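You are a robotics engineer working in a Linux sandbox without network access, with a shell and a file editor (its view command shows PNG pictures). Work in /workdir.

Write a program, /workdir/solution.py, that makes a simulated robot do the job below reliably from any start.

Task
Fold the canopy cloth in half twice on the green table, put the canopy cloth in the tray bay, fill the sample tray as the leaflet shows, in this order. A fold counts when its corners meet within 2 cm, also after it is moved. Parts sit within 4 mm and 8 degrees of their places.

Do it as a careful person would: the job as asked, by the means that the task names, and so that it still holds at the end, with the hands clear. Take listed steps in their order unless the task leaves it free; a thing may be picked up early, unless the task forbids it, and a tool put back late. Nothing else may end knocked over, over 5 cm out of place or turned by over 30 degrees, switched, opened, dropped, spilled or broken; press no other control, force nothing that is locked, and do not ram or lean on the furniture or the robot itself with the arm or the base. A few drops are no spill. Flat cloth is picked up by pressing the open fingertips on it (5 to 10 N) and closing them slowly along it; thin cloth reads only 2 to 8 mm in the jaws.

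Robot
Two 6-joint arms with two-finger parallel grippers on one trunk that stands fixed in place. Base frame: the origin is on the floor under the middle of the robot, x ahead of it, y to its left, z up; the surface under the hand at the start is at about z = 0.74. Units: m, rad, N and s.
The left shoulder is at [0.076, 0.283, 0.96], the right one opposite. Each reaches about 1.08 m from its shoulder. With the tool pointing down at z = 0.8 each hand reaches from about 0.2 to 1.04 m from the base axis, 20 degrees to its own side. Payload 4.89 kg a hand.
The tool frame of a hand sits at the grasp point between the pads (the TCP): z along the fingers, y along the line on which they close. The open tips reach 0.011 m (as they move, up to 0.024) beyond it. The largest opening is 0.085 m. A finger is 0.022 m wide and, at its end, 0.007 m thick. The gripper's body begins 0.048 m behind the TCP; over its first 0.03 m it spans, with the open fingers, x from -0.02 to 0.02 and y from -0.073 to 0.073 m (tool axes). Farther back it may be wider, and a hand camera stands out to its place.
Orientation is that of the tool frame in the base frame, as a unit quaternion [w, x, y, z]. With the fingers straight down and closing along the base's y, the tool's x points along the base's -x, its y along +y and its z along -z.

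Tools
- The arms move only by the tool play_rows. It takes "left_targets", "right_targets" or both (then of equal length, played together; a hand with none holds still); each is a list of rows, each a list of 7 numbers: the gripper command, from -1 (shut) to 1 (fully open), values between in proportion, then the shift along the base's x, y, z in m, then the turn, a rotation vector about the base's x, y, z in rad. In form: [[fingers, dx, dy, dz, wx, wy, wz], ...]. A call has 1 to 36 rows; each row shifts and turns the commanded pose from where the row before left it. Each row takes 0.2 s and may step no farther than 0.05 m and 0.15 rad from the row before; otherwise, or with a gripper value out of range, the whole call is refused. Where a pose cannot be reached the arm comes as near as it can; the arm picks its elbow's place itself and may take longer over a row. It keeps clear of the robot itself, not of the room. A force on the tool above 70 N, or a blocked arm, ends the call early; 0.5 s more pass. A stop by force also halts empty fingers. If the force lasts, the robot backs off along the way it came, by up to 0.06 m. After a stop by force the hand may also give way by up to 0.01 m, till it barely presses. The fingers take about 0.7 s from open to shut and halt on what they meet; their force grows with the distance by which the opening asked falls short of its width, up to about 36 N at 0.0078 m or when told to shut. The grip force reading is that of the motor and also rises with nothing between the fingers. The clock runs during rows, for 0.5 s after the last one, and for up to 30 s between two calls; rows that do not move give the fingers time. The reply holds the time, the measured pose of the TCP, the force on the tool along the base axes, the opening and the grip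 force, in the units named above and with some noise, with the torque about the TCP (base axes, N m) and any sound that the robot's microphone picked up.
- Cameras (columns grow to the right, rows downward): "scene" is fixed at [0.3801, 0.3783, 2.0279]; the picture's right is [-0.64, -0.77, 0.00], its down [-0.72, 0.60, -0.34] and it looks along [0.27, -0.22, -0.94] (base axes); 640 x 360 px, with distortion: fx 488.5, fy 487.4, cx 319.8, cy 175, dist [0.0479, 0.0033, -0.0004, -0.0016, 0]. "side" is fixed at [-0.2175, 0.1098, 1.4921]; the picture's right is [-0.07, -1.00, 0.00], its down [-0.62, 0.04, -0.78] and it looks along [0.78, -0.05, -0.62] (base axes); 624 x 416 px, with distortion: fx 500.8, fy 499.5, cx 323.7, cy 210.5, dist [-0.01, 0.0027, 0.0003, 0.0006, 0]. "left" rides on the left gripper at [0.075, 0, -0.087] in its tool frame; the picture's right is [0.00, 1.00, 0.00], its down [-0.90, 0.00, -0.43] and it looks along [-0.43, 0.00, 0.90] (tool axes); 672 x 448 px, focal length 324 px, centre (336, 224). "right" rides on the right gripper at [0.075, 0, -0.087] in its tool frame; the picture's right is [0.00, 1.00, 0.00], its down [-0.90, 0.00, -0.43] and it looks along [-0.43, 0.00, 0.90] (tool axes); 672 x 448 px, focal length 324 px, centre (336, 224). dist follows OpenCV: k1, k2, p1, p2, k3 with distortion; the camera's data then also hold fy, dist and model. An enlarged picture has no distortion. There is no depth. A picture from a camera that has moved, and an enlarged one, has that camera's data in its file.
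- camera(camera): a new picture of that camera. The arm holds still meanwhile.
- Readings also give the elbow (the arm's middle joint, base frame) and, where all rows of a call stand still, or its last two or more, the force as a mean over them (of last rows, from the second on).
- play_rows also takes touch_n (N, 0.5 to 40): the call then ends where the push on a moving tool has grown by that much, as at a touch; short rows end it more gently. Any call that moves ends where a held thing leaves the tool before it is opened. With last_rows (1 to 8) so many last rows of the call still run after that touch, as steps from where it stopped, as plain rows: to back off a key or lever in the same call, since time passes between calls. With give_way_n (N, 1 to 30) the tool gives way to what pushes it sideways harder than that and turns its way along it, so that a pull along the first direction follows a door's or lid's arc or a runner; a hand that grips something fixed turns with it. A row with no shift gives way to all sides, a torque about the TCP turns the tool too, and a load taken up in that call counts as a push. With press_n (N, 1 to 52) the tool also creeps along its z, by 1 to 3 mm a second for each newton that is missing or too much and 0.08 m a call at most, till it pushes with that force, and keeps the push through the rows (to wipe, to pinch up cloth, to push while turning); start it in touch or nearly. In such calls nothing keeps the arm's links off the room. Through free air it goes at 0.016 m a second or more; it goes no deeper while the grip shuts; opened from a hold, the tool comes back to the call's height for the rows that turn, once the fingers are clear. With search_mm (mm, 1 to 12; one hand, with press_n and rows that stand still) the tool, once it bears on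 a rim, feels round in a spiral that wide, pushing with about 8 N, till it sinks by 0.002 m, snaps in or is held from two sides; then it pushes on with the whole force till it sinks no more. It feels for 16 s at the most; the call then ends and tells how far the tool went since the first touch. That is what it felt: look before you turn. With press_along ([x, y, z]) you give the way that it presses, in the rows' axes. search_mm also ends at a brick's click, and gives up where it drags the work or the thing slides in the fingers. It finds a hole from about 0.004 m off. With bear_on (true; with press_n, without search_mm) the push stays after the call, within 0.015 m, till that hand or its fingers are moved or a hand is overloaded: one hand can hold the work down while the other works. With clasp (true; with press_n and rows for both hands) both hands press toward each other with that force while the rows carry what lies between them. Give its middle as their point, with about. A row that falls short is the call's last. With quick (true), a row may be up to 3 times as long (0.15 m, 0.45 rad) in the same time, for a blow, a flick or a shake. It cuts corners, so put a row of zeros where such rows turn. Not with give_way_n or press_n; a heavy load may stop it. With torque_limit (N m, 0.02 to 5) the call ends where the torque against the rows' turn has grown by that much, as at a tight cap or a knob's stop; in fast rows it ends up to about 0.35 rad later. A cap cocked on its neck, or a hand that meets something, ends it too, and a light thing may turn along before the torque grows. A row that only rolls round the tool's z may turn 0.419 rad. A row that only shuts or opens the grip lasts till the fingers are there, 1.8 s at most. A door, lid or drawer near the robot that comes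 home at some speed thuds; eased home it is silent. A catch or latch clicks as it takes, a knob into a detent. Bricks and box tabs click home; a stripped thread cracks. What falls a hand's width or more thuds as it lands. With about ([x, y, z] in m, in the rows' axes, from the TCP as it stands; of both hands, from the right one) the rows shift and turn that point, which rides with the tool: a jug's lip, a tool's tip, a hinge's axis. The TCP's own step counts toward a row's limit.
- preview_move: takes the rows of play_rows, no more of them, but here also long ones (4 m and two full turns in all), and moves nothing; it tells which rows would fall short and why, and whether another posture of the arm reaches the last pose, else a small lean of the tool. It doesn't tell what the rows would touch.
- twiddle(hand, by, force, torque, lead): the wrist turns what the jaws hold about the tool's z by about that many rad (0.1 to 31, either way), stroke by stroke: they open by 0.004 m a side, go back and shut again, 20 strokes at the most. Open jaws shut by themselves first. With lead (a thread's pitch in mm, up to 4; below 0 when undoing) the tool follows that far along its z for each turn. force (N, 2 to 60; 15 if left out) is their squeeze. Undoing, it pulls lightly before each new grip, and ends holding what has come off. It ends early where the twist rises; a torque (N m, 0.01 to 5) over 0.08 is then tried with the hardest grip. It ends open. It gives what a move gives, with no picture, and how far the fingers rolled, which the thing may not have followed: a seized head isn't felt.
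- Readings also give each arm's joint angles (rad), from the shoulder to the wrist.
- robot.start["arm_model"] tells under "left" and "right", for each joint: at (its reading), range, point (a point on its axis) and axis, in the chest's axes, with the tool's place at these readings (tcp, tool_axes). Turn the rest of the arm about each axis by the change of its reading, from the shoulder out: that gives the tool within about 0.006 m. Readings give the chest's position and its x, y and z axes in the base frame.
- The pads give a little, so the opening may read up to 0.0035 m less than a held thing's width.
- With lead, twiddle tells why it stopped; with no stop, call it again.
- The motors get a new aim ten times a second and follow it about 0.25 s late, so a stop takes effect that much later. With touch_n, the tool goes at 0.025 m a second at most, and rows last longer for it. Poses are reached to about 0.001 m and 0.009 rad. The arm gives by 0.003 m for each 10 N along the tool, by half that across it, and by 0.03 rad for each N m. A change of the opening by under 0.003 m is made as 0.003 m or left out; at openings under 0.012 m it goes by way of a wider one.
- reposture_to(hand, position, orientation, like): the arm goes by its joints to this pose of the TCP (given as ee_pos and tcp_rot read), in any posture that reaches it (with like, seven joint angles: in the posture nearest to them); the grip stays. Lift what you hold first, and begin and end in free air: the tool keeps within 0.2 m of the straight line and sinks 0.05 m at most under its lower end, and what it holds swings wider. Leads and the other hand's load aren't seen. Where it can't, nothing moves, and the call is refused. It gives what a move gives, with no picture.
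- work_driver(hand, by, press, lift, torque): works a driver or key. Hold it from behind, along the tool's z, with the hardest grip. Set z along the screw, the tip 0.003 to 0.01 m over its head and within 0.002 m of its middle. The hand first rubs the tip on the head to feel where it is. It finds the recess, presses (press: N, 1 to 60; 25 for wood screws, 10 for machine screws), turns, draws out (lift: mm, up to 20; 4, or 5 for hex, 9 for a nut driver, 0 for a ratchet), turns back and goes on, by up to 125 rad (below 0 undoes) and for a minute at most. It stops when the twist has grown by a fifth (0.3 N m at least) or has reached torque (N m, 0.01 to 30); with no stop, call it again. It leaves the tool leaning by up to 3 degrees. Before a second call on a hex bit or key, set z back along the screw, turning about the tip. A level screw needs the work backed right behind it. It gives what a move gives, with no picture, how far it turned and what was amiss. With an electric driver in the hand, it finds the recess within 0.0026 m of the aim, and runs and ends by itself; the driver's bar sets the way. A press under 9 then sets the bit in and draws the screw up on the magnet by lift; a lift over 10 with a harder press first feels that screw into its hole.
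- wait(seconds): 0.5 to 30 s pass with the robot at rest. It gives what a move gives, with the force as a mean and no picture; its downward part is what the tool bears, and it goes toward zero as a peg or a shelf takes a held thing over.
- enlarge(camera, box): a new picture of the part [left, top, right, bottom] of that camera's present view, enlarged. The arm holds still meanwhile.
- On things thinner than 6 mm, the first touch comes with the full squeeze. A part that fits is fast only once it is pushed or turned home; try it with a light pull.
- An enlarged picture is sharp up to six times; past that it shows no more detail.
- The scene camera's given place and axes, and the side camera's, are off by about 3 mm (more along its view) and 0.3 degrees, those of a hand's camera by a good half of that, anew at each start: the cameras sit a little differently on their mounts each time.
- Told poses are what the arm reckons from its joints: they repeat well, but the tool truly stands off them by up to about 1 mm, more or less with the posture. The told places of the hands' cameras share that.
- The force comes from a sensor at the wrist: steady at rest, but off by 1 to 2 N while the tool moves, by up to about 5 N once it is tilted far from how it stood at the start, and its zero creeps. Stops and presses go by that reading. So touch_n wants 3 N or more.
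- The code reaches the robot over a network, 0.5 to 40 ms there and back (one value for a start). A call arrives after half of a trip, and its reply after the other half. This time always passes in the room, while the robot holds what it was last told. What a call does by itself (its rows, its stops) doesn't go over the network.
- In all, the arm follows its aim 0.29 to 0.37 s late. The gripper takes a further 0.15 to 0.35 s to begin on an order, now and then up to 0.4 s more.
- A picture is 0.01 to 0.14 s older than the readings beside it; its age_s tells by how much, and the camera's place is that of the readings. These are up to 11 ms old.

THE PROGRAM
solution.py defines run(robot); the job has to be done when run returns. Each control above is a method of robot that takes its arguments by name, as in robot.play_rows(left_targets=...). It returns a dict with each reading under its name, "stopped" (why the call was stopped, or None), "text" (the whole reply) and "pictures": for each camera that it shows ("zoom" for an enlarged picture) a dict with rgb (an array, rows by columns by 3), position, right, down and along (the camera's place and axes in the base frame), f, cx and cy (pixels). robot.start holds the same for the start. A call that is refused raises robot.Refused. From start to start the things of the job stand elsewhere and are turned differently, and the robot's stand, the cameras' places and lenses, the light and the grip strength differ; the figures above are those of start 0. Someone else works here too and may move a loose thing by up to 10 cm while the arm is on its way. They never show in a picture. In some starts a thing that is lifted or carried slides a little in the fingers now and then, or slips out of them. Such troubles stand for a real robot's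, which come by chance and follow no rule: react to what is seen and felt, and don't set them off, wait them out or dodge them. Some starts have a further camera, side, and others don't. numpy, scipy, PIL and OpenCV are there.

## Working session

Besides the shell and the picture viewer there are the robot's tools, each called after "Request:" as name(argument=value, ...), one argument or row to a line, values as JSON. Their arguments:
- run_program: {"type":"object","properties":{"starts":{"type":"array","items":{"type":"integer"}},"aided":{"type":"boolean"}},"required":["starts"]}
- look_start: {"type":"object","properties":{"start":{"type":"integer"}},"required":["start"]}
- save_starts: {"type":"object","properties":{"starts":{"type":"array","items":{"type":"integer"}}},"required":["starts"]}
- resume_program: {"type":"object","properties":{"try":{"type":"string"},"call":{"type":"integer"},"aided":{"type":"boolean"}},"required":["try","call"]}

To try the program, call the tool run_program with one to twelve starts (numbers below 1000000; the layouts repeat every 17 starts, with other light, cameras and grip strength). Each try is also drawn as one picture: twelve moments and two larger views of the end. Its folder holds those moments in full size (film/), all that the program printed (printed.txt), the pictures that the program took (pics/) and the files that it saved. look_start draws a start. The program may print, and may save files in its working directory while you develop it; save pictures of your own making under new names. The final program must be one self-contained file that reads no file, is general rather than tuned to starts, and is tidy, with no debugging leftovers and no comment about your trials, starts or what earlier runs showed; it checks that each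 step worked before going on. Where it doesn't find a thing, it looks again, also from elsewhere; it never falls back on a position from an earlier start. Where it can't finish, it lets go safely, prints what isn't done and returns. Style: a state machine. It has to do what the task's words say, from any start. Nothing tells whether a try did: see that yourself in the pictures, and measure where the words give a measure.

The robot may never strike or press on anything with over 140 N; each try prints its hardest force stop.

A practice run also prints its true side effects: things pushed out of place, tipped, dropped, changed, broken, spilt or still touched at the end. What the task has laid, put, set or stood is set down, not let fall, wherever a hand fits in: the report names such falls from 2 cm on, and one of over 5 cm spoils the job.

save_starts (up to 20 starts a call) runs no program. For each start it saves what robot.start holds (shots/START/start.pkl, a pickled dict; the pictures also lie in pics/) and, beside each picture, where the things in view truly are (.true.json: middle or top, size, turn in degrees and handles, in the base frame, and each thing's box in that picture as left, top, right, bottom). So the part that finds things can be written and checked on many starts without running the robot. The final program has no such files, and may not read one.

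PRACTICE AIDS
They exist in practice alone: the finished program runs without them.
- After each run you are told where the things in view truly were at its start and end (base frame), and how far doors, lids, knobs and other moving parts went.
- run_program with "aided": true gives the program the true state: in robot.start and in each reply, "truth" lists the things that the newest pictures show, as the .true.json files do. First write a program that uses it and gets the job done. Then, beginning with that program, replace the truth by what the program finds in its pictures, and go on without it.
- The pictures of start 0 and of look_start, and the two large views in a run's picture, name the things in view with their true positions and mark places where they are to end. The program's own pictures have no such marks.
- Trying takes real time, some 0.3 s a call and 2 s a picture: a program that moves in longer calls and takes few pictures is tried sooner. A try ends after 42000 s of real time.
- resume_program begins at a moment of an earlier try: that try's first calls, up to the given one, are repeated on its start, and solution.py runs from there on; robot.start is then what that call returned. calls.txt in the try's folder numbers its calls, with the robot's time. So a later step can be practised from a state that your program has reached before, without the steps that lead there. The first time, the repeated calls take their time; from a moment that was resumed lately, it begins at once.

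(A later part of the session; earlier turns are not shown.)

```bash
cd /workdir; cat src/a_base.py
```

```text
import collections
import copy
import functools
import itertools

import cv2
import numpy as np
from scipy import ndimage, optimize
from scipy.spatial.transform import Rotation

HANDS = ("left", "right")
OUTWARD = {"left": -1.0, "right": 1.0}
UP = np.array([0.0, 0.0, 1.0])
FINGERS_DOWN = Rotation.from_quat([0, 1, 0, 0])
JAW_MAX = 0.085
LENS = np.array([0.075, 0.0, -0.087])
SIGHT = np.array([-0.18, 0.0, 0.984])


# ---------------------------------------------------------------- geometry

def norm(v):
    return float(np.linalg.norm(v))


def unit(v):
    v = np.asarray(v, float)
    return v / max(norm(v), 1e-9)


def wrap(angle, period=2 * np.pi):
    return (angle + period / 2) % period - period / 2


def heading(v):
    return float(np.arctan2(v[1], v[0]))


def toward(angle):
    return np.array([np.cos(angle), np.sin(angle)])


def left_of(v):
    return np.array([-v[1], v[0]])


def turned(v, angle):
    return np.asarray(v) @ np.array([toward(angle), left_of(toward(angle))])


def at(xy, z):
    return np.array([xy[0], xy[1], z], float)


def inside(points, size, centre=(0.0, 0.0)):
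    return (np.abs(np.asarray(points)[..., :2] - centre) <= np.asarray(size) / 2).all(-1)


class Frame:
    """A level frame, given by its origin and turn in the frame that it is based on."""

    def __init__(self, origin, yaw):
        self.origin = np.array(origin, float)
        self.yaw = float(yaw)
        self.axes = Rotation.from_euler("z", yaw).as_matrix()

    def to_base(self, p):
        return self.origin + np.asarray(p) @ self.axes.T

    def from_base(self, p):
        return (np.asarray(p) - self.origin) @ self.axes

    def nudged(self, x, y, yaw, z=0.0):
        return Frame(self.origin + [x, y, z], self.yaw + yaw)


class Pose:
    """A tool pose: place, turn about the upright, and the lean of the fingers.

    With no lean the hand's camera sits opposite to toward(yaw) and the jaws
    close across it. The lean is a level vector: where the fingers point, in rad.
    """

    def __init__(self, p, yaw, lean=(0.0, 0.0)):
        self.p = np.array(p, float)
        self.yaw = float(yaw)
        self.lean = np.array(lean, float)
        tilt = Rotation.from_rotvec([self.lean[1], -self.lean[0], 0.0])
        self.rot = tilt * Rotation.from_rotvec(self.yaw * UP) * FINGERS_DOWN
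        self.axes = self.rot.as_matrix()

    @staticmethod
    def of(p, rot):
        z = rot.apply(UP)
        lean = unit(z[:2]) * np.arccos(np.clip(-z[2], -1, 1))
        level = Rotation.from_rotvec([-lean[1], lean[0], 0.0]) * rot
        return Pose(p, heading(level.apply([-1.0, 0, 0])), lean)

    def moved(self, shift):
        return Pose(self.p + shift, self.yaw, self.lean)

    def backed(self, distance):
        return self.moved(-distance * self.axes[:, 2])

    def placed(self, p):
        return Pose(p, self.yaw, self.lean)

    def blend(self, other, s):
        return Pose(self.p + s * (other.p - self.p), self.yaw + s * (other.yaw - self.yaw),
                    self.lean + s * (other.lean - self.lean))


class View:
    """A picture with its camera's data, in a given frame."""

    def __init__(self, picture, frame):
        self.rgb = np.asarray(picture["rgb"])
        self.height, self.width = self.rgb.shape[:2]
        self.eye = frame.from_base(picture["position"])
        axes = np.array([picture[k] for k in ("right", "down", "along")], float) @ frame.axes
        self.axes = Rotation.from_matrix(axes).as_matrix()
        self.focal = np.array([picture["f"], picture.get("fy", picture["f"])], float)
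        self.centre = np.array([picture["cx"], picture["cy"]], float) - 0.5
        self.dist = np.array(picture.get("dist", np.zeros(5)), float)
        self.free = np.pad(np.ones((self.height - 4, self.width - 4), np.uint8), 2)

    def remounted(self, error):
        """The same picture from a camera that is shifted and turned by error, in its own axes."""
        view = copy.copy(self)
        view.eye = self.eye + error[:3] @ self.axes
        view.axes = Rotation.from_rotvec(error[3:]).as_matrix() @ self.axes
        return view

    def _bend(self, n):
        k1, k2, p1, p2, k3 = self.dist[:5]
        x, y = n[..., 0], n[..., 1]
        r2 = np.minimum(x * x + y * y, 3.0)
        k = 1 + r2 * (k1 + r2 * (k2 + r2 * k3))
        return np.stack([x * k + 2 * p1 * x * y + p2 * (r2 + 2 * x * x),
                         y * k + p1 * (r2 + 2 * y * y) + 2 * p2 * x * y], -1)

    def pixel(self, points):
        c = (np.asarray(points, float) - self.eye) @ self.axes.T
        n = c[..., :2] / np.maximum(c[..., 2:], 1e-4)
        return (self._bend(n) if self.dist.any() else n) * self.focal + self.centre

    def ray(self, pixels):
        seen = (np.asarray(pixels, float) - self.centre) / self.focal
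        n = seen
        if self.dist.any():
            for _ in range(6):
                n = n + seen - self._bend(n)
        return np.concatenate([n, np.ones_like(n[..., :1])], -1) @ self.axes

    def ground(self, pixels, z=0.0):
        ray = self.ray(pixels)
        return self.eye + ray * ((z - self.eye[2]) / ray[..., 2:])

    def shows(self, points):
        uv = np.round(np.clip(self.pixel(points), 0, [self.width - 1, self.height - 1])).astype(int)
        return self.free[uv[..., 1], uv[..., 0]] > 0

    def frames(self, points):
        """Whether all the points lie well before the camera, and some of them in its picture."""
        size = np.array([self.width, self.height])
        return ((points - self.eye) @ self.axes[2]).min() > 0.07 and inside(self.pixel(points), size, size / 2).any()

    def without(self, things):
        """The same picture, in which these things count as not seen."""
        view = copy.copy(self)
        view.free = self.free.copy()
        for thing in things:
            view.hide(thing.points())
        return view

    def box(self, points):
        """The part of the picture to enlarge for these points."""
        uv = self.pixel(points)
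        size = np.array([self.width, self.height])
        half = size / 2 * np.clip((np.ptp(uv, axis=0) / size).max(), 1 / 6, 1)
        centre = np.clip((uv.min(0) + uv.max(0)) / 2, half, size - half)
        return [*(centre - half), *(centre + half)]

    def hide(self, points):
        """Marks what lies behind the hull of these points as not seen."""
        points = points[(points - self.eye) @ self.axes[2] > 0.01]
        if len(points) > 2:
            hull = cv2.convexHull(np.clip(self.pixel(points), -9999, 9999).astype(np.int32))
            cv2.fillConvexPoly(self.free, hull, 0)
            cv2.polylines(self.free, [hull], True, 0, int(self.focal[0] / 30))

    def sample(self, points, image=None):
        """The picture's values at a 2-D array of points; 0 outside of it."""
        uv = np.clip(self.pixel(points), -9, 9999).astype(np.float32)
        return cv2.remap(self.rgb if image is None else image, uv[..., 0], uv[..., 1], cv2.INTER_LINEAR)


class Grid:
    """A raster over the table: columns along x, rows along y."""

    def __init__(self, low, high, step):
        self.low, self.step = np.array(low, float), step
        self.size = np.round((np.array(high) - self.low) / step).astype(int) + 1

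    def points(self, z=0.0):
        x, y = np.meshgrid(*(self.low[k] + self.step * np.arange(self.size[k]) for k in (0, 1)))
        return np.stack([x, y, np.full_like(x, z)], -1)

    def cell(self, xy):
        return (np.asarray(xy)[..., :2] - self.low) / self.step

    def place(self, cells):
        return self.low + self.step * np.asarray(cells)

    def read(self, image, xy):
        cells = self.cell(xy)
        return ndimage.map_coordinates(image, [cells[..., 1], cells[..., 0]], order=1, output=float)


class Block:
    """Something in the way: an upright prism over a rectangle with round corners."""

    def __init__(self, centre, size, top, yaw=0.0, radius=0.0):
        self.centre, self.half = np.array(centre[:2], float), np.array(size, float) / 2
        self.top, self.radius = top, radius
        self.axes = np.array([toward(yaw), left_of(toward(yaw))])

    def beside(self, points):
        out = np.abs((points[..., :2] - self.centre) @ self.axes.T) - self.half
        return np.linalg.norm(np.maximum(out, 0), axis=-1) + np.minimum(out.max(-1), 0) - self.radius

    def points(self):
        corners = self.centre + (self.half + self.radius) * [[1, 1], [1, -1], [-1, -1], [-1, 1]] @ self.axes
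        return np.array([at(xy, z) for xy in corners for z in (0.0, self.top)])

    def gap(self, points):
        beside, above = self.beside(points), points[..., 2] - self.top
        return np.hypot(np.maximum(beside, 0), np.maximum(above, 0)) + np.minimum(np.maximum(beside, above), 0)


# ---------------------------------------------------------------- the robot

def finger_length(opening):
    """How far the fingertips reach beyond the TCP."""
    return float(np.interp(opening, [0, 0.045, 0.065, JAW_MAX], [0.0235, 0.0225, 0.019, 0.012]))


@functools.lru_cache(64)
def hand_outline(opening):
    """Points on the outside of the fingers, and of the rest of the hand, in tool axes."""
    def skin(profile):
        rings = np.vstack([np.linspace(a, b, 5) for a, b in zip(profile, profile[1:])])
        return np.vstack([rings * [x, y, 1] for x in (-1, 0, 1) for y in (-1, 1)])

    half, tip = opening / 2, finger_length(opening)
    knuckle = 0.061 + 0.1 * opening, -0.061 - 0.29 * opening
    fingers = skin([(0.011, half, tip - 0.037), (0.011, half, tip), (0.011, half + 0.007, tip),
                    (0.008, half + 0.013, tip - 0.006), (0.008, half + 0.013, tip - 0.036)])
    body = skin([(0.014, half + 0.014, tip - 0.038), (0.014, half + 0.031, tip - 0.045),
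                 (0.014, *knuckle), (0.037, 0.03, -0.1), (0.037, 0.03, -0.15)])
    palm = skin([(0.019, 0.0, -0.047), (0.019, 0.025, -0.047)])
    camera = [(x, y, z) for x, z in ((0.088, -0.082), (0.066, -0.092), (0.097, -0.103), (-0.052, -0.082))
              for y in (-0.013, 0.013)]
    return fingers, np.vstack([body, palm, camera])


Posture = collections.namedtuple("Posture", "stretch pitch roll spine")


class Arm:
    """What one arm can reach, from the robot's own model of it."""

    THICK = np.array([0.07] * 7 + [0.06, 0.06, 0.05])

    def __init__(self, start, hand):
        model = start["arm_model"][hand]
        point = np.array(model["point"]) + start["chest position"]
        tcp = np.array(model["tcp"]) + start["chest position"]
        across = np.array(model["axis"][1])
        self.root = at(point[0], point[1][2])
        self.upper = norm(np.cross(point[3] - point[1], across))
        self.fore = norm(np.cross(point[4] - point[3], across))
        self.offset = float((point[5] - point[0]) @ across)
        self.wrist = float((point[6] - point[5]) @ np.cross(across, UP))
        self.tool = norm(np.cross(tcp - point[5], model["axis"][5]))

    def posture(self, p, axes):
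        """The share of its length that the arm stretches, the wrist's pitch and roll, and points along the arm."""
        x, _, z = axes.T
        head = p - self.tool * z
        bearing = self.bearing(head)
        ahead = at(toward(bearing), 0)
        outward = unit(np.cross(z, np.cross(UP, ahead)))
        wrist = head - self.wrist * outward
        far, high = (wrist - self.root) @ ahead, wrist[2] - self.root[2]
        span = np.hypot(far, high)
        rise = np.arctan2(high, far) + np.arccos(np.clip(
            (self.upper ** 2 + span ** 2 - self.fore ** 2) / (2 * self.upper * span), -1, 1))
        elbow = self.root + self.upper * (np.cos(rise) * ahead + np.sin(rise) * UP)
        end = self.root + far * ahead + high * UP
        spine = np.vstack([np.linspace(elbow, end, 6), (end + wrist) / 2, wrist, wrist - 0.03 * outward, head])
        roll = np.arctan2(np.cross(-x, outward) @ z, -x @ outward)
        pitch = heading([(end - elbow)[2], (end - elbow) @ ahead]) % (2 * np.pi) + heading([outward @ ahead, outward[2]])
        return Posture(float(span / (self.upper + self.fore)), pitch, float(roll), spine)

    def bearing(self, p):
        w = p - self.root
        return heading(w) - float(np.arcsin(np.clip(self.offset / max(norm(w[:2]), 1e-6), -1, 1)))


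class Rig:
    """Moves and pictures, in the frame of the work place."""

    STRETCH = 0.978
    PITCH = 4.68
    ROLL = 2.9
    FLOORS = ("table", "plate")

    def __init__(self, robot):
        self.robot = robot
        self.last = robot.start
        self.arms = {hand: Arm(robot.start, hand) for hand in HANDS}
        self.jaws = {hand: JAW_MAX for hand in HANDS}
        self.frame = Frame([0, 0, 0], 0)
        self.mounts = {hand: np.zeros(6) for hand in HANDS}
        self.blocks = {}

    def call(self, control, **arguments):
        reply = getattr(self.robot, control)(**arguments)
        if "left_ee_pos" in reply:
            self.last = reply
        return reply

    def view(self, camera, box=None):
        """A new picture, or that part of it enlarged."""
        if box is None:
            picture = self.call("camera", camera=camera)["pictures"][camera]
        else:
            picture = self.call("enlarge", camera=camera, box=[int(round(v)) for v in box])["pictures"]["zoom"]
        view = View(picture, self.frame)
        if camera in HANDS:
            pose = self.pose(camera)
            fingers, body = hand_outline(self.width(camera))
            for part in (fingers, body[body[:, 0] < 0.02]):
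                for side in (-1, 1):
                    view.hide(pose.p + part[part[:, 1] * side >= 0] @ pose.axes.T)
            view = view.remounted(self.mounts[camera])
        return view

    def wait(self, seconds):
        self.call("wait", seconds=seconds)

    def width(self, hand):
        return self.last[hand + "_width"]

    def force(self, hand):
        return np.array(self.last[hand + "_contact_force"]) @ self.frame.axes

    def pose(self, hand):
        w, x, y, z = self.last[hand + "_tcp_rot"]
        rot = Rotation.from_euler("z", -self.frame.yaw) * Rotation.from_quat([x, y, z, w])
        return Pose.of(self.frame.from_base(self.last[hand + "_ee_pos"]), rot)

    def tip(self, hand):
        pose = self.pose(hand)
        return pose.p + finger_length(self.width(hand)) * pose.axes[:, 2]

    def posture(self, hand, pose):
        posture = self.arms[hand].posture(self.frame.to_base(pose.p), self.frame.axes @ pose.axes)
        return posture._replace(spine=self.frame.from_base(posture.spine))

    def bearing(self, hand, p):
        """The yaw at which the hand at p has its camera toward the arm."""
        return self.arms[hand].bearing(self.frame.to_base(p)) - self.frame.yaw

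    def reaches(self, hand, pose):
        posture = self.posture(hand, pose)
        return posture.stretch <= self.STRETCH and posture.pitch <= self.PITCH and abs(posture.roll) <= self.ROLL

    def balls(self, hand, pose, opening):
        """Middles and radii of balls that stand for the arm, the hand and, last, the fingers."""
        fingers, body = (pose.p + points @ pose.axes.T for points in hand_outline(opening))
        return np.vstack([self.posture(hand, pose).spine, body, fingers]), np.pad(Arm.THICK, (0, len(body) + len(fingers)))

    def room(self, hand, pose, opening=0.0, without=()):
        """The least gap between the hand or its arm and the known things; fingers may touch what is worked on."""
        (points, thick), fingers = self.balls(hand, pose, opening), len(hand_outline(opening)[0])
        return min((float((block.gap(points) - thick)[:-fingers if name in self.FLOORS else None].min())
                    for name, block in self.blocks.items() if name not in without), default=1.0)

    def room_along(self, hand, path):
        """The least room on the way from where the hand is through these poses."""
        poses = [self.unwound(hand, pose) for pose in [self.pose(hand), *path]]
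        return min(self.room(hand, a.blend(b, s), self.jaws[hand])
                   for a, b in zip(poses, poses[1:]) for s in np.linspace(0.1, 1, 10))

    def apart(self, poses, opening=0.0):
        """The least gap between the two arms at these poses."""
        (left, thick), (right, _) = (self.balls(hand, poses[hand], opening) for hand in HANDS)
        return float((np.linalg.norm(left[:, None] - right, axis=-1) - thick[:, None] - thick).min())

    def tipped(self, hand, tip, yaw, lean=(0.0, 0.0), way=None, opening=0.0, most=1.1):
        """The pose with the fingertips at tip that leans no farther along way than the reach needs, or None."""
        way = toward(self.bearing(hand, tip)) if way is None else way
        for more in np.arange(0.0, most, 0.04):
            pose = Pose(tip, yaw, np.asarray(lean) + more * way)
            pose = pose.moved(-finger_length(opening) * pose.axes[:, 2])
            if self.reaches(hand, pose):
                return pose
        return None

    def facing(self, hand, target, distance, yaw=None, sight=SIGHT, pitch=0.0):
        """The steepest pose from which the hand's camera has the target along sight, in the tool's axes."""
        way = self.bearing(hand, target)
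        yaw = way if yaw is None else yaw
        for lean in np.arange(0.0, 1.1, 0.05):
            pose = Pose(target, yaw, pitch * toward(yaw) + lean * toward(way))
            pose = pose.moved(-pose.axes @ (LENS + distance * sight))
            if self.reaches(hand, pose):
                break
        return pose

    def unwound(self, hand, pose):
        """The pose with its yaw counted the way that the wrist can roll."""
        bearing = self.bearing(hand, pose.p)
        return Pose(pose.p, bearing + wrap(pose.yaw - bearing), pose.lean)

    def move(self, paths, speed=0.22, turn=0.7, jaws=None, **options):
        """Takes each hand through its list of poses, both in step; True unless it was stopped."""
        for hand, opening in (jaws or {}).items():
            self.jaws[hand] = opening
        paths = {hand: [self.unwound(hand, pose) for pose in [self.pose(hand)] + list(path)]
                 for hand, path in paths.items()}
        legs = len(next(iter(paths.values()))) - 1
        spans = [max(max(norm(p[k + 1].p - p[k].p) / speed,
                         (abs(p[k + 1].yaw - p[k].yaw) + norm(p[k + 1].lean - p[k].lean)) / turn, 1e-6)
                     for p in paths.values()) for k in range(legs)]
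        ends = np.concatenate([[0], np.cumsum(spans)])
        count = int(np.ceil(ends[-1] / 0.2))
        pace = np.ones(count) if count < 3 else np.array([0.35, 0.75] + [1.0] * (count - 2) + [0.7, 0.3])
        marks = np.interp(np.cumsum(pace) / pace.sum() * ends[-1], ends, np.arange(legs + 1))
        rows = {}
        for hand, path in paths.items():
            poses = [path[0]]
            for mark in marks:
                k = min(int(mark), legs - 1)
                poses.append(path[k].blend(path[k + 1], mark - k))
            rows[hand] = [self.row(hand, b.p - a.p, (b.rot * a.rot.inv()).as_rotvec())
                          for a, b in zip(poses, poses[1:])]
        return self.play(rows, **options)

    def insist(self, paths, **options):
        """A move that goes on to its last poses if it was stopped only because something left a hand."""
        if not self.move(paths, **options) and "left the tool" in self.last["text"]:
            self.move({hand: path[-1:] for hand, path in paths.items()}, **options)

    def go(self, hand, *poses, jaws=None, **options):
        return self.move({hand: poses}, jaws=None if jaws is None else {hand: jaws}, **options)

    def rest(self, hand):
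        """A pose in which the hand is out of the other's way."""
        root = self.frame.from_base(self.arms[hand].root)[:2]
        p = at(root + 0.48 * unit([0.6 * OUTWARD[hand], -0.15] - root), 0.3)
        return self.tipped(hand, p, self.bearing(hand, p))

    def make_way(self, hand, pose, jaws=None):
        """Takes the hand to a pose in free air, and the other hand to its rest."""
        other = HANDS[hand == "left"]
        paths = {hand: [pose]}
        if norm(self.pose(other).p - self.rest(other).p) > 0.02:
            paths[other] = [self.rest(other)]
            if norm((self.pose(other).p - pose.p)[:2]) < 0.25:
                self.move({other: paths.pop(other)})
        return self.move(paths, jaws=None if jaws is None else {hand: jaws})

    def row(self, hand, shift=(0, 0, 0), spin=(0, 0, 0), jaws=None):
        opening = self.jaws[hand] if jaws is None else jaws
        command = np.clip(2 * opening / JAW_MAX - 1, -1, 1)
        return [float(v) for v in (command, *self.frame.axes @ shift, *self.frame.axes @ spin)]

    def play(self, rows, **options):
        count = len(next(iter(rows.values())))
        for first in range(0, count, 36):
            part = {hand + "_targets": r[first:first + 36] for hand, r in rows.items()}
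            if self.call("play_rows", **part, **options)["stopped"]:
                return False
        return True

    def set_jaws(self, jaws):
        self.jaws.update(jaws)
        self.play({hand: [self.row(hand)] for hand in jaws})
```

```bash
cd /workdir; sed -n 1,380p src/d_cloth.py
```

```text
# ---------------------------------------------------------------- handling the cloth

PINCH = 0.036
DOWN = [0.0, 0.0, -1.0]


class Pinch:
    """A hand's pose on the cloth, which finger stays still (+1, -1 or 0 for neither) and its yaw for laying."""

    def __init__(self, pose, steady=0.0, lay_yaw=None):
        self.pose, self.steady, self.lay_yaw = pose, steady, lay_yaw

    def spot(self):
        return (self.pose.p + finger_length(PINCH) * self.pose.axes[:, 2])[:2]

    def shut(self):
        return self.pose.moved(at(self.steady * PINCH / 2 * left_of(toward(self.pose.yaw)), 0))


class ClothHands:
    """The ways in which the hands take, move and lay the cloth."""

    def __init__(self, rig, tray):
        self.rig, self.tray = rig, tray

    def right_edge(self):
        """How far toward the tray the cloth is laid."""
        return min(self.tray.place([-TRAY[0] / 2, y])[0] for y in (-TRAY[1] / 2, TRAY[1] / 2)) - 0.03

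    def level(self, hand, xy, yaw, opening=PINCH, shift=0.0):
        """The pose with both fingertips down at xy, from which the hand can shift along its jaws, or None."""
        rig = self.rig
        way = toward(yaw) * np.sign(np.cos(yaw - rig.bearing(hand, at(xy, 0))))
        lean = np.zeros(2)
        for spot in (xy + shift * left_of(toward(yaw)), xy):
            pose = rig.tipped(hand, at(spot, 0.004), yaw, lean, way, opening, most=0.85 - norm(lean))
            if pose is None:
                return None
            lean = pose.lean
        pose = pose.moved(at(unit(lean) * min(norm(lean), 0.3) * 0.012, 0.009 * np.sin(norm(lean)) - 0.004))
        return pose if rig.room(hand, pose, opening) > 0.002 else None

    def hover(self, hand, pose, height):
        """The pose over the given one, leaning more if the reach asks for it."""
        tip = pose.p + finger_length(0.0) * pose.axes[:, 2] + height * UP
        return self.rig.tipped(hand, tip, pose.yaw, pose.lean) or pose.backed(height)

    def touch_down(self, poses):
        """Lowers each hand from just over its pose till it touches."""
        for hand, pose in poses.items():
            self.rig.go(hand, pose.moved(-0.008 * UP), touch_n=4)

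    def work_jaws(self, grips, start, end, force):
        """Shuts or opens the fingers slowly while they press on the cloth."""
        rig = self.rig
        openings = [start, *np.linspace(start, end, 1 + round(abs(end - start) / 0.0065)), end, end]
        rows = {}
        for hand, grip in grips.items():
            steady = grip.steady * left_of(toward(rig.pose(hand).yaw))
            rows[hand] = [rig.row(hand, at(steady * (before - after) / 2, 0), jaws=after)
                          for before, after in zip(openings, openings[1:])]
            rig.jaws[hand] = end
        if not rig.play(rows, press_n=force, press_along=DOWN):
            rig.set_jaws({hand: end for hand in grips})

    def approach(self, grips):
        self.rig.move({hand: [self.hover(hand, grip.pose, 0.14)] for hand, grip in grips.items()},
                      jaws={hand: PINCH for hand in grips})

    def come_down(self, poses):
        self.rig.move({hand: [pose.moved(0.04 * UP), pose.moved(0.014 * UP)] for hand, pose in poses.items()})
        self.touch_down(poses)

    def hold_down(self, hand):
        self.rig.play({hand: [self.rig.row(hand)] * 3}, press_n=8, press_along=DOWN, bear_on=True)

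    def gather(self, grips):
        for hand, grip in grips.items():
            self.work_jaws({hand: grip}, PINCH, 0.0, 7.5)

    def pinch(self, grips):
        """Pinches the cloth up from over it and lifts it a little; unless all hands hold it, they let go again."""
        rig = self.rig
        self.come_down({hand: grip.pose for hand, grip in grips.items()})
        self.gather(grips)
        rig.move({hand: [rig.pose(hand).moved(0.02 * UP)] for hand in grips}, speed=0.1)
        held = self.holding(grips)
        if len(held) < len(grips):
            self.unpinch(held)
            self.leave(grips)
        return len(held) == len(grips)

    def holds(self, hand):
        return self.rig.width(hand) > 0.0006

    def holding(self, grips):
        return {hand: grip for hand, grip in grips.items() if self.holds(hand)}

    def unpinch(self, grips, stroke=False):
        """Sets the pinched cloth down and opens each pinch out again; with stroke, on to the cloth's edge."""
        rig = self.rig
        for hand in grips:
            self.touch_down({hand: rig.pose(hand).moved(-rig.tip(hand)[2] * UP)})
        for hand, grip in grips.items():
            self.work_jaws({hand: grip}, 0.0, PINCH + 0.01, 4)
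            outward = -grip.steady * left_of(toward(rig.pose(hand).yaw))
            if stroke and len(grips) > 1 and outward[0] * OUTWARD[hand] > 0.9:
                rig.go(hand, rig.pose(hand).moved(at(0.032 * outward, 0)), speed=0.04, press_n=3, press_along=DOWN)
                if hand == "left":
                    self.hold_down(hand)

    def rise(self, hands, height):
        self.rig.insist({hand: [self.hover(hand, self.rig.pose(hand), z) for z in (0.03, height)] for hand in hands})

    def leave(self, hands):
        rig = self.rig
        if any(rig.jaws[hand] < 0.018 for hand in hands):
            rig.set_jaws({hand: max(rig.jaws[hand], PINCH) for hand in hands})
        self.rise(hands, 0.12)

    def slide(self, hand, sheet, opening, track):
        """Presses the open fingertips on the cloth's middle and takes it along a track of (xy, turn), if it can."""
        rig = self.rig
        track = [(sheet.middle, 0.0)] + track
        yaws = rig.bearing(hand, at(track[-1][0], 0)) - track[-1][1] / 2 + np.radians(np.arange(-75, 76, 15))

        def footing(k):
            soles = sheet.middle + np.outer([-1, 1], left_of(toward(yaws[k]))) * (opening / 2 + 0.003)
            return min(sheet.grid.read(sheet.depth, soles).min(), 0.025) - 0.001 * abs(k - 5)

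        for k in sorted(range(len(yaws)), key=footing, reverse=True):
            poses = [self.level(hand, xy, yaws[k] + turn, opening) for xy, turn in track]
            if all(poses):
                break
        else:
            return False
        rig.go(hand, self.hover(hand, poses[0], 0.1), poses[0].moved(0.03 * UP), jaws=opening)
        rig.go(hand, poses[0].moved(-0.008 * UP), touch_n=3)
        lift = (rig.pose(hand).p - poses[0].p)[2]
        rig.go(hand, *[pose.moved(lift * UP) for pose in poses[1:]], speed=0.07, turn=0.6, press_n=3, press_along=DOWN)
        self.rise([hand], 0.1)
        return True


class Smoother(ClothHands):
    """Opens and flattens edges and corners that are curled or turned over."""

    def _across(self, hand, xy, way):
        """The handiest yaw at which the jaws close along way."""
        bearing = self.rig.bearing(hand, at(xy, 0))
        return bearing + wrap(heading(way) + np.pi / 2 - bearing, np.pi)

    def _pat(self, hand, spots, way, travel, floor=0.0):
        """Presses the shut fingertips on these spots, going that far along way as they come down."""
        rig, yaw, poses = self.rig, self._across(hand, spots[0], way), []
        for xy in spots:
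            over = rig.tipped(hand, at(xy - travel * way, floor + 0.022), yaw, most=0.8)
            pose = over and rig.tipped(hand, at(xy, floor), yaw, over.lean, most=0.2)
            if pose and min(rig.room(hand, p, without=["tray"] * (floor > 0)) for p in (over, pose)) > 0.002:
                poses.append((over, pose))
        for k, (over, pose) in enumerate(poses):
            rig.go(hand, self.hover(hand, rig.pose(hand), 0.022) if k else self.hover(hand, over, 0.05), over, jaws=0.0)
            rig.go(hand, pose.moved(0.002 * UP), pose.moved(-0.004 * UP), touch_n=4)
        if poses:
            self.rise([hand], 0.07)

    def _sweep(self, xy, way, first, last, lean, force):
        """One fingertip holds the cloth down at xy while the jaws open along way; a lean lifts the other off it."""
        rig, hand = self.rig, "left"
        yaw = self._across(hand, xy, way)
        steady = -np.sign(way @ left_of(toward(yaw)))
        pose = self.level(hand, xy + first / 2 * way, yaw, first, steady * (first - last) / 2)
        openings = [opening for opening in np.arange(last, first + 0.009, -0.005).round(3)
                    if pose and rig.room(hand, pose.moved(at((opening - first) / 2 * way, 0)), opening) > 0.003]
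        if openings:
            pose = Pose(pose.p, yaw, pose.lean + lean * way)
            rig.go(hand, self.hover(hand, pose, 0.05), pose.moved(0.018 * UP), jaws=first)
            self.touch_down({hand: pose})
            self.work_jaws({hand: Pinch(pose, steady)}, first, openings[0], force)
            self.rise([hand], 0.05)

    @staticmethod
    def _corner(sheet, k):
        """A place on the outline at the corner that a fingertip covers, the way outward and what is lacking."""
        xy, lack = sheet.lacks(k)[0]
        aside = left_of(unit(lack))
        return xy + 0.014 * (unit(sheet.middle - xy) @ aside) * aside, unit(lack), norm(lack)

    def ease_out(self, sheet, k):
        """A corner that lacks little has mostly a pleat; one that lacks much is turned over."""
        if sheet.flaws()[k] < 0.014:
            self.stretch_out(sheet, k, PINCH)
        else:
            self.brush_out(sheet, k)

    def stretch_out(self, sheet, k, span=0.05):
        """Draws a pleat at the corner out."""
        xy, way, _ = self._corner(sheet, k)
        self._sweep(xy - (0.011 + span) * way, way, span, span + 0.02, 0.0, 10)

    def pat_out(self, sheet, k):
        """Flattens a corner that is curled up."""
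        xy, way, lack = self._corner(sheet, k)
        self._pat("left", [xy - 0.015 * way, xy + (lack - 0.006) * way], way, 0.012)

    def brush_out(self, sheet, k):
        """Opens a corner that is turned over on top, and its edges."""
        hems = [(xy, unit(lack), norm(lack)) for xy, lack in sheet.lacks(k)[1:] if norm(lack) > 0.009]
        for xy, way, lack in [self._corner(sheet, k)] + hems:
            length = max(2 * lack + 0.036, 0.068)
            self._sweep(xy + (lack - length) * way, way, 0.013, min(length, 0.08), 0.04, 7)

    def square_up(self, sheet):
        """Draws the cloth out along its shorter diagonal."""
        rig, skew = self.rig, sheet.skew()
        ends = sheet.corners()[[3, 1] if skew > 0 else [0, 2]]
        way = unit(ends[0] - ends[1])
        spots = {hand: xy + 0.06 * OUTWARD[hand] * way for hand, xy in zip(HANDS, ends)}
        poses = {hand: self.level(hand, xy, rig.bearing(hand, at(xy, 0))) for hand, xy in spots.items()}
        if all(poses.values()) and rig.apart(poses, PINCH) > 0.015:
            self.approach({hand: Pinch(pose) for hand, pose in poses.items()})
            self.come_down(poses)
            self.hold_down("right")
            pull = min(abs(skew) + 0.003, 0.022) * way
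            rig.go("left", rig.pose("left").moved(at(pull, 0)), speed=0.012, press_n=5, press_along=DOWN)
            self.leave(HANDS)

    def pat_packet(self, hand, sheet):
        """Flattens the open end of the packet in the bay, toward its corners at the near left."""
        corners, room = sheet.corners(), BAY_SIZE / 2 - 0.018
        along = unit(corners[1] - corners[0])
        spots = corners[0] + turned([(0.065, 0.012), (0.038, 0.012), (0.02, 0.028), (0.008, 0.008)], heading(along))
        spots = [np.clip(self.tray.frame.from_base(at(xy, 0))[:2], BAY - room, BAY + room) for xy in spots]
        self._pat(hand, [self.tray.place(xy)[:2] for xy in spots], -left_of(along), 0.008, FLOOR)


class Spreader(ClothHands):
    """Opens the cloth out: both hands take the two likeliest corners, draw it taut and lay it."""

    FAR_EDGE = -0.03
    YAWS = ((90, 270), (180,))
    LIFT = [(-0.12, 0.32), (-0.22, 0.32)]

    def __init__(self, rig, tray):
        super().__init__(rig, tray)
        self.forget()

    def forget(self):
        self.known, self.taken = [], []
        self.laid, self.slid, self.stalled = False, None, False
        self.slides = self.misses = 0

    def unfold(self, sheet):
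        """Starts anew on a cloth that lies folded along its near side."""
        self.forget()
        corners = sheet.corners()
        self.taken, self.known = list(corners[:2]), [(xy, 1.0) for xy in corners[2:]]

    def advance(self, sheet):
        """One step toward a flat cloth; gives the place where the cloth then lies."""
        if self.tray.block().beside(sheet.middle) < 0.03:
            return self.fetch(sheet)
        self._recall(sheet)
        pairs = self._pairs(sheet)
        for merit, a, b in pairs:
            if merit < pairs[0][0] - (0.15, 0.5, 9.0)[min(self.slides, 2)]:
                break
            grips = self._grips(sheet, a, b)
            if grips:
                self.stalled = sheet.open
                return self._take(grips, dict(zip(HANDS, (a, b))))
        if pairs and self.slides < 2 and self._arrange(sheet, *pairs[0][1:]):
            return self.rig.tip("left")[:2]
        for tip in sorted(sheet.tips(), key=lambda t: -self._worth(t) - 3 * norm(t.xy - sheet.middle)):
            grip = self._grip("left", sheet, tip, 0.0)
            if grip:
                return self._take({"left": grip}, {"left": tip})
        return self.fetch(sheet)

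    def _recall(self, sheet):
        """Brings what is known of the corners up to date: what trails behind a lay is nearly always one."""
        if self.slid:
            follow = self.slid[0].carried_to(sheet, self.slid[1])
            self.known = [(follow(xy), value) for xy, value in self.known]
            self.taken = [follow(xy) for xy in self.taken]
        if self.laid:
            free = [tip.xy for tip in sheet.tips() if all(norm(tip.xy - xy) > 0.09 for xy in self.taken)]
            if free:
                tail = max(free, key=lambda xy: min(norm(xy - held) for held in self.taken))
                depth = self.FAR_EDGE - tail[1]
                self.known += [(xy, 0.85 if xy is tail else 0.3 + 0.45 * ((self.FAR_EDGE - xy[1]) / depth) ** 4)
                               for xy in free if xy is tail or xy[1] < self.FAR_EDGE - 0.6 * depth]
        self.slid, self.laid = None, False

    def _worth(self, tip):
        """How likely the tip is one of the cloth's own corners."""
        near = [(norm(xy - tip.xy), value) for xy, value in self.known if norm(xy - tip.xy) < 0.045]
        prior = min(near)[1] if near else np.interp(tip.angle, [0.9, 1.7, 2.3], [0.4, 0.15, 0.0])
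        return float(max(prior, np.interp(tip.likeness, [0.4, 0.8], [0, 1]))) + 0.15 * tip.likeness

    def _pairs(self, sheet):
        """(merit, left tip, right tip), the best first."""
        found = []
        tips = sheet.tips()
        for a in tips:
            for b in tips:
                line = b.xy - a.xy
                if norm(line) < 0.15 or unit(left_of(line)) @ (sheet.middle - a.xy) > 0.015:
                    continue
                merit = self._worth(a) + self._worth(b) + 3 * min(norm(line), 0.26) - 0.06 * abs(heading(line))
                merit -= 0.7 * (norm(line) > 0.305)
                if self.taken and all(min(norm(tip.xy - xy) for xy in self.taken) < 0.05 for tip in (a, b)):
                    merit -= 0.1 if sheet.open and not self.stalled else 0.9
                found.append((merit, a, b))
        return sorted(found, key=lambda pair: -pair[0])

    def _lay_spot(self, hand, yaw):
        """Where the hand lays its corner down when it stands at this yaw."""
        slant = abs(np.sin(yaw))
        x = self.right_edge() - np.interp(slant, [0.0, 0.7, 1.0], [0.025, 0.04, 0.07])
        y = self.FAR_EDGE - np.interp(slant, [0.0, 0.7, 1.0], [0.032, 0.028, 0.012])
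        return np.array([x - 0.19 * (hand == "left"), y])

    def _lay_yaws(self, hand):
        """Jaws along the held edge leave it smoothest; they turn from there only as the reach asks for it."""
        for yaws in self.YAWS:
            good = [yaw for yaw in np.radians(yaws) if self.level(hand, self._lay_spot(hand, yaw), yaw)]
            if good:
                return good
        return []

    def _grip(self, hand, sheet, tip, slant):
        """The pinch nearest to the tip that has both fingertips on the cloth, or None."""
        spots = Grid(tip.xy - 0.06, tip.xy + 0.06, 0.002).points()[..., :2].reshape(-1, 2)
        turn = slant + wrap(heading(tip.inward) - heading([-OUTWARD[hand], -1.0]) - slant)
        options = []
        for lay_yaw in self._lay_yaws(hand):
            for skew in np.radians([0, -15, 15, -30, 30, -45, 45]):
                yaw = lay_yaw + turn + skew
                soles = turned([(u, side * (PINCH / 2 + v)) for u in (-0.006, 0.006) for v in (0.0015, 0.0055)
                                for side in (-1, 1)], yaw)
                good = spots[sheet.grid.read(sheet.depth, spots[:, None] + soles).min(1) >= 0.0035 + 0.004 * self.misses]
                roll = wrap(lay_yaw - self.rig.bearing(hand, at(self._lay_spot(hand, lay_yaw), 0))) + turn + skew
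                if len(good) and abs(roll) < Rig.ROLL:
                    xy = good[np.linalg.norm(good - tip.xy, axis=1).argmin()]
                    cost = norm(xy - tip.xy) + 0.02 * abs(skew) * tip.likeness + 0.002 * abs(roll)
                    options.append((cost, xy, yaw, lay_yaw))
        for _, xy, yaw, lay_yaw in sorted(options, key=lambda option: option[0]):
            steady = np.sign((xy - tip.xy) @ left_of(toward(yaw)))
            pose = self.level(hand, xy, yaw, shift=steady * PINCH / 2)
            if pose and xy[1] > FRONT + 0.02:
                return Pinch(pose, steady, lay_yaw)
        return None

    def _grips(self, sheet, a, b):
        slant = heading(b.xy - a.xy)
        if abs(slant) > 1.1:
            return None
        grips = {hand: self._grip(hand, sheet, tip, slant) for hand, tip in zip(HANDS, (a, b))}
        return grips if all(grips.values()) and self._gap(grips) > 0.015 else None

    def _gap(self, grips):
        """The least gap between the arms, from these pinches till the cloth hangs before the robot."""
        rig = self.rig
        shut = {hand: grip.shut() for hand, grip in grips.items()}
        ends = self._paths(grips, self._slack_span(shut), self.LIFT)
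        ways = {hand: [rig.unwound(hand, pose) for pose in (self.hover(hand, shut[hand], 0.14), ends[hand][0])] for hand in grips}
        return min(rig.apart({hand: grip.pose for hand, grip in grips.items()}, PINCH), rig.apart(shut),
                   *(rig.apart({hand: a.blend(b, s) for hand, (a, b) in ways.items()}) for s in np.linspace(0, 1, 6)))

    @staticmethod
    def _slack_span(poses):
        tips = [pose.p + finger_length(0.0) * pose.axes[:, 2] for pose in poses.values()]
        return max(norm(tips[0] - tips[-1]) - 0.01, 0.145)

    def _arrange(self, sheet, a, b):
        """Slides the cloth so that these tips lie where the hands can take them."""
        outline, edge = sheet.outline[::5] - sheet.middle, self.right_edge()
```

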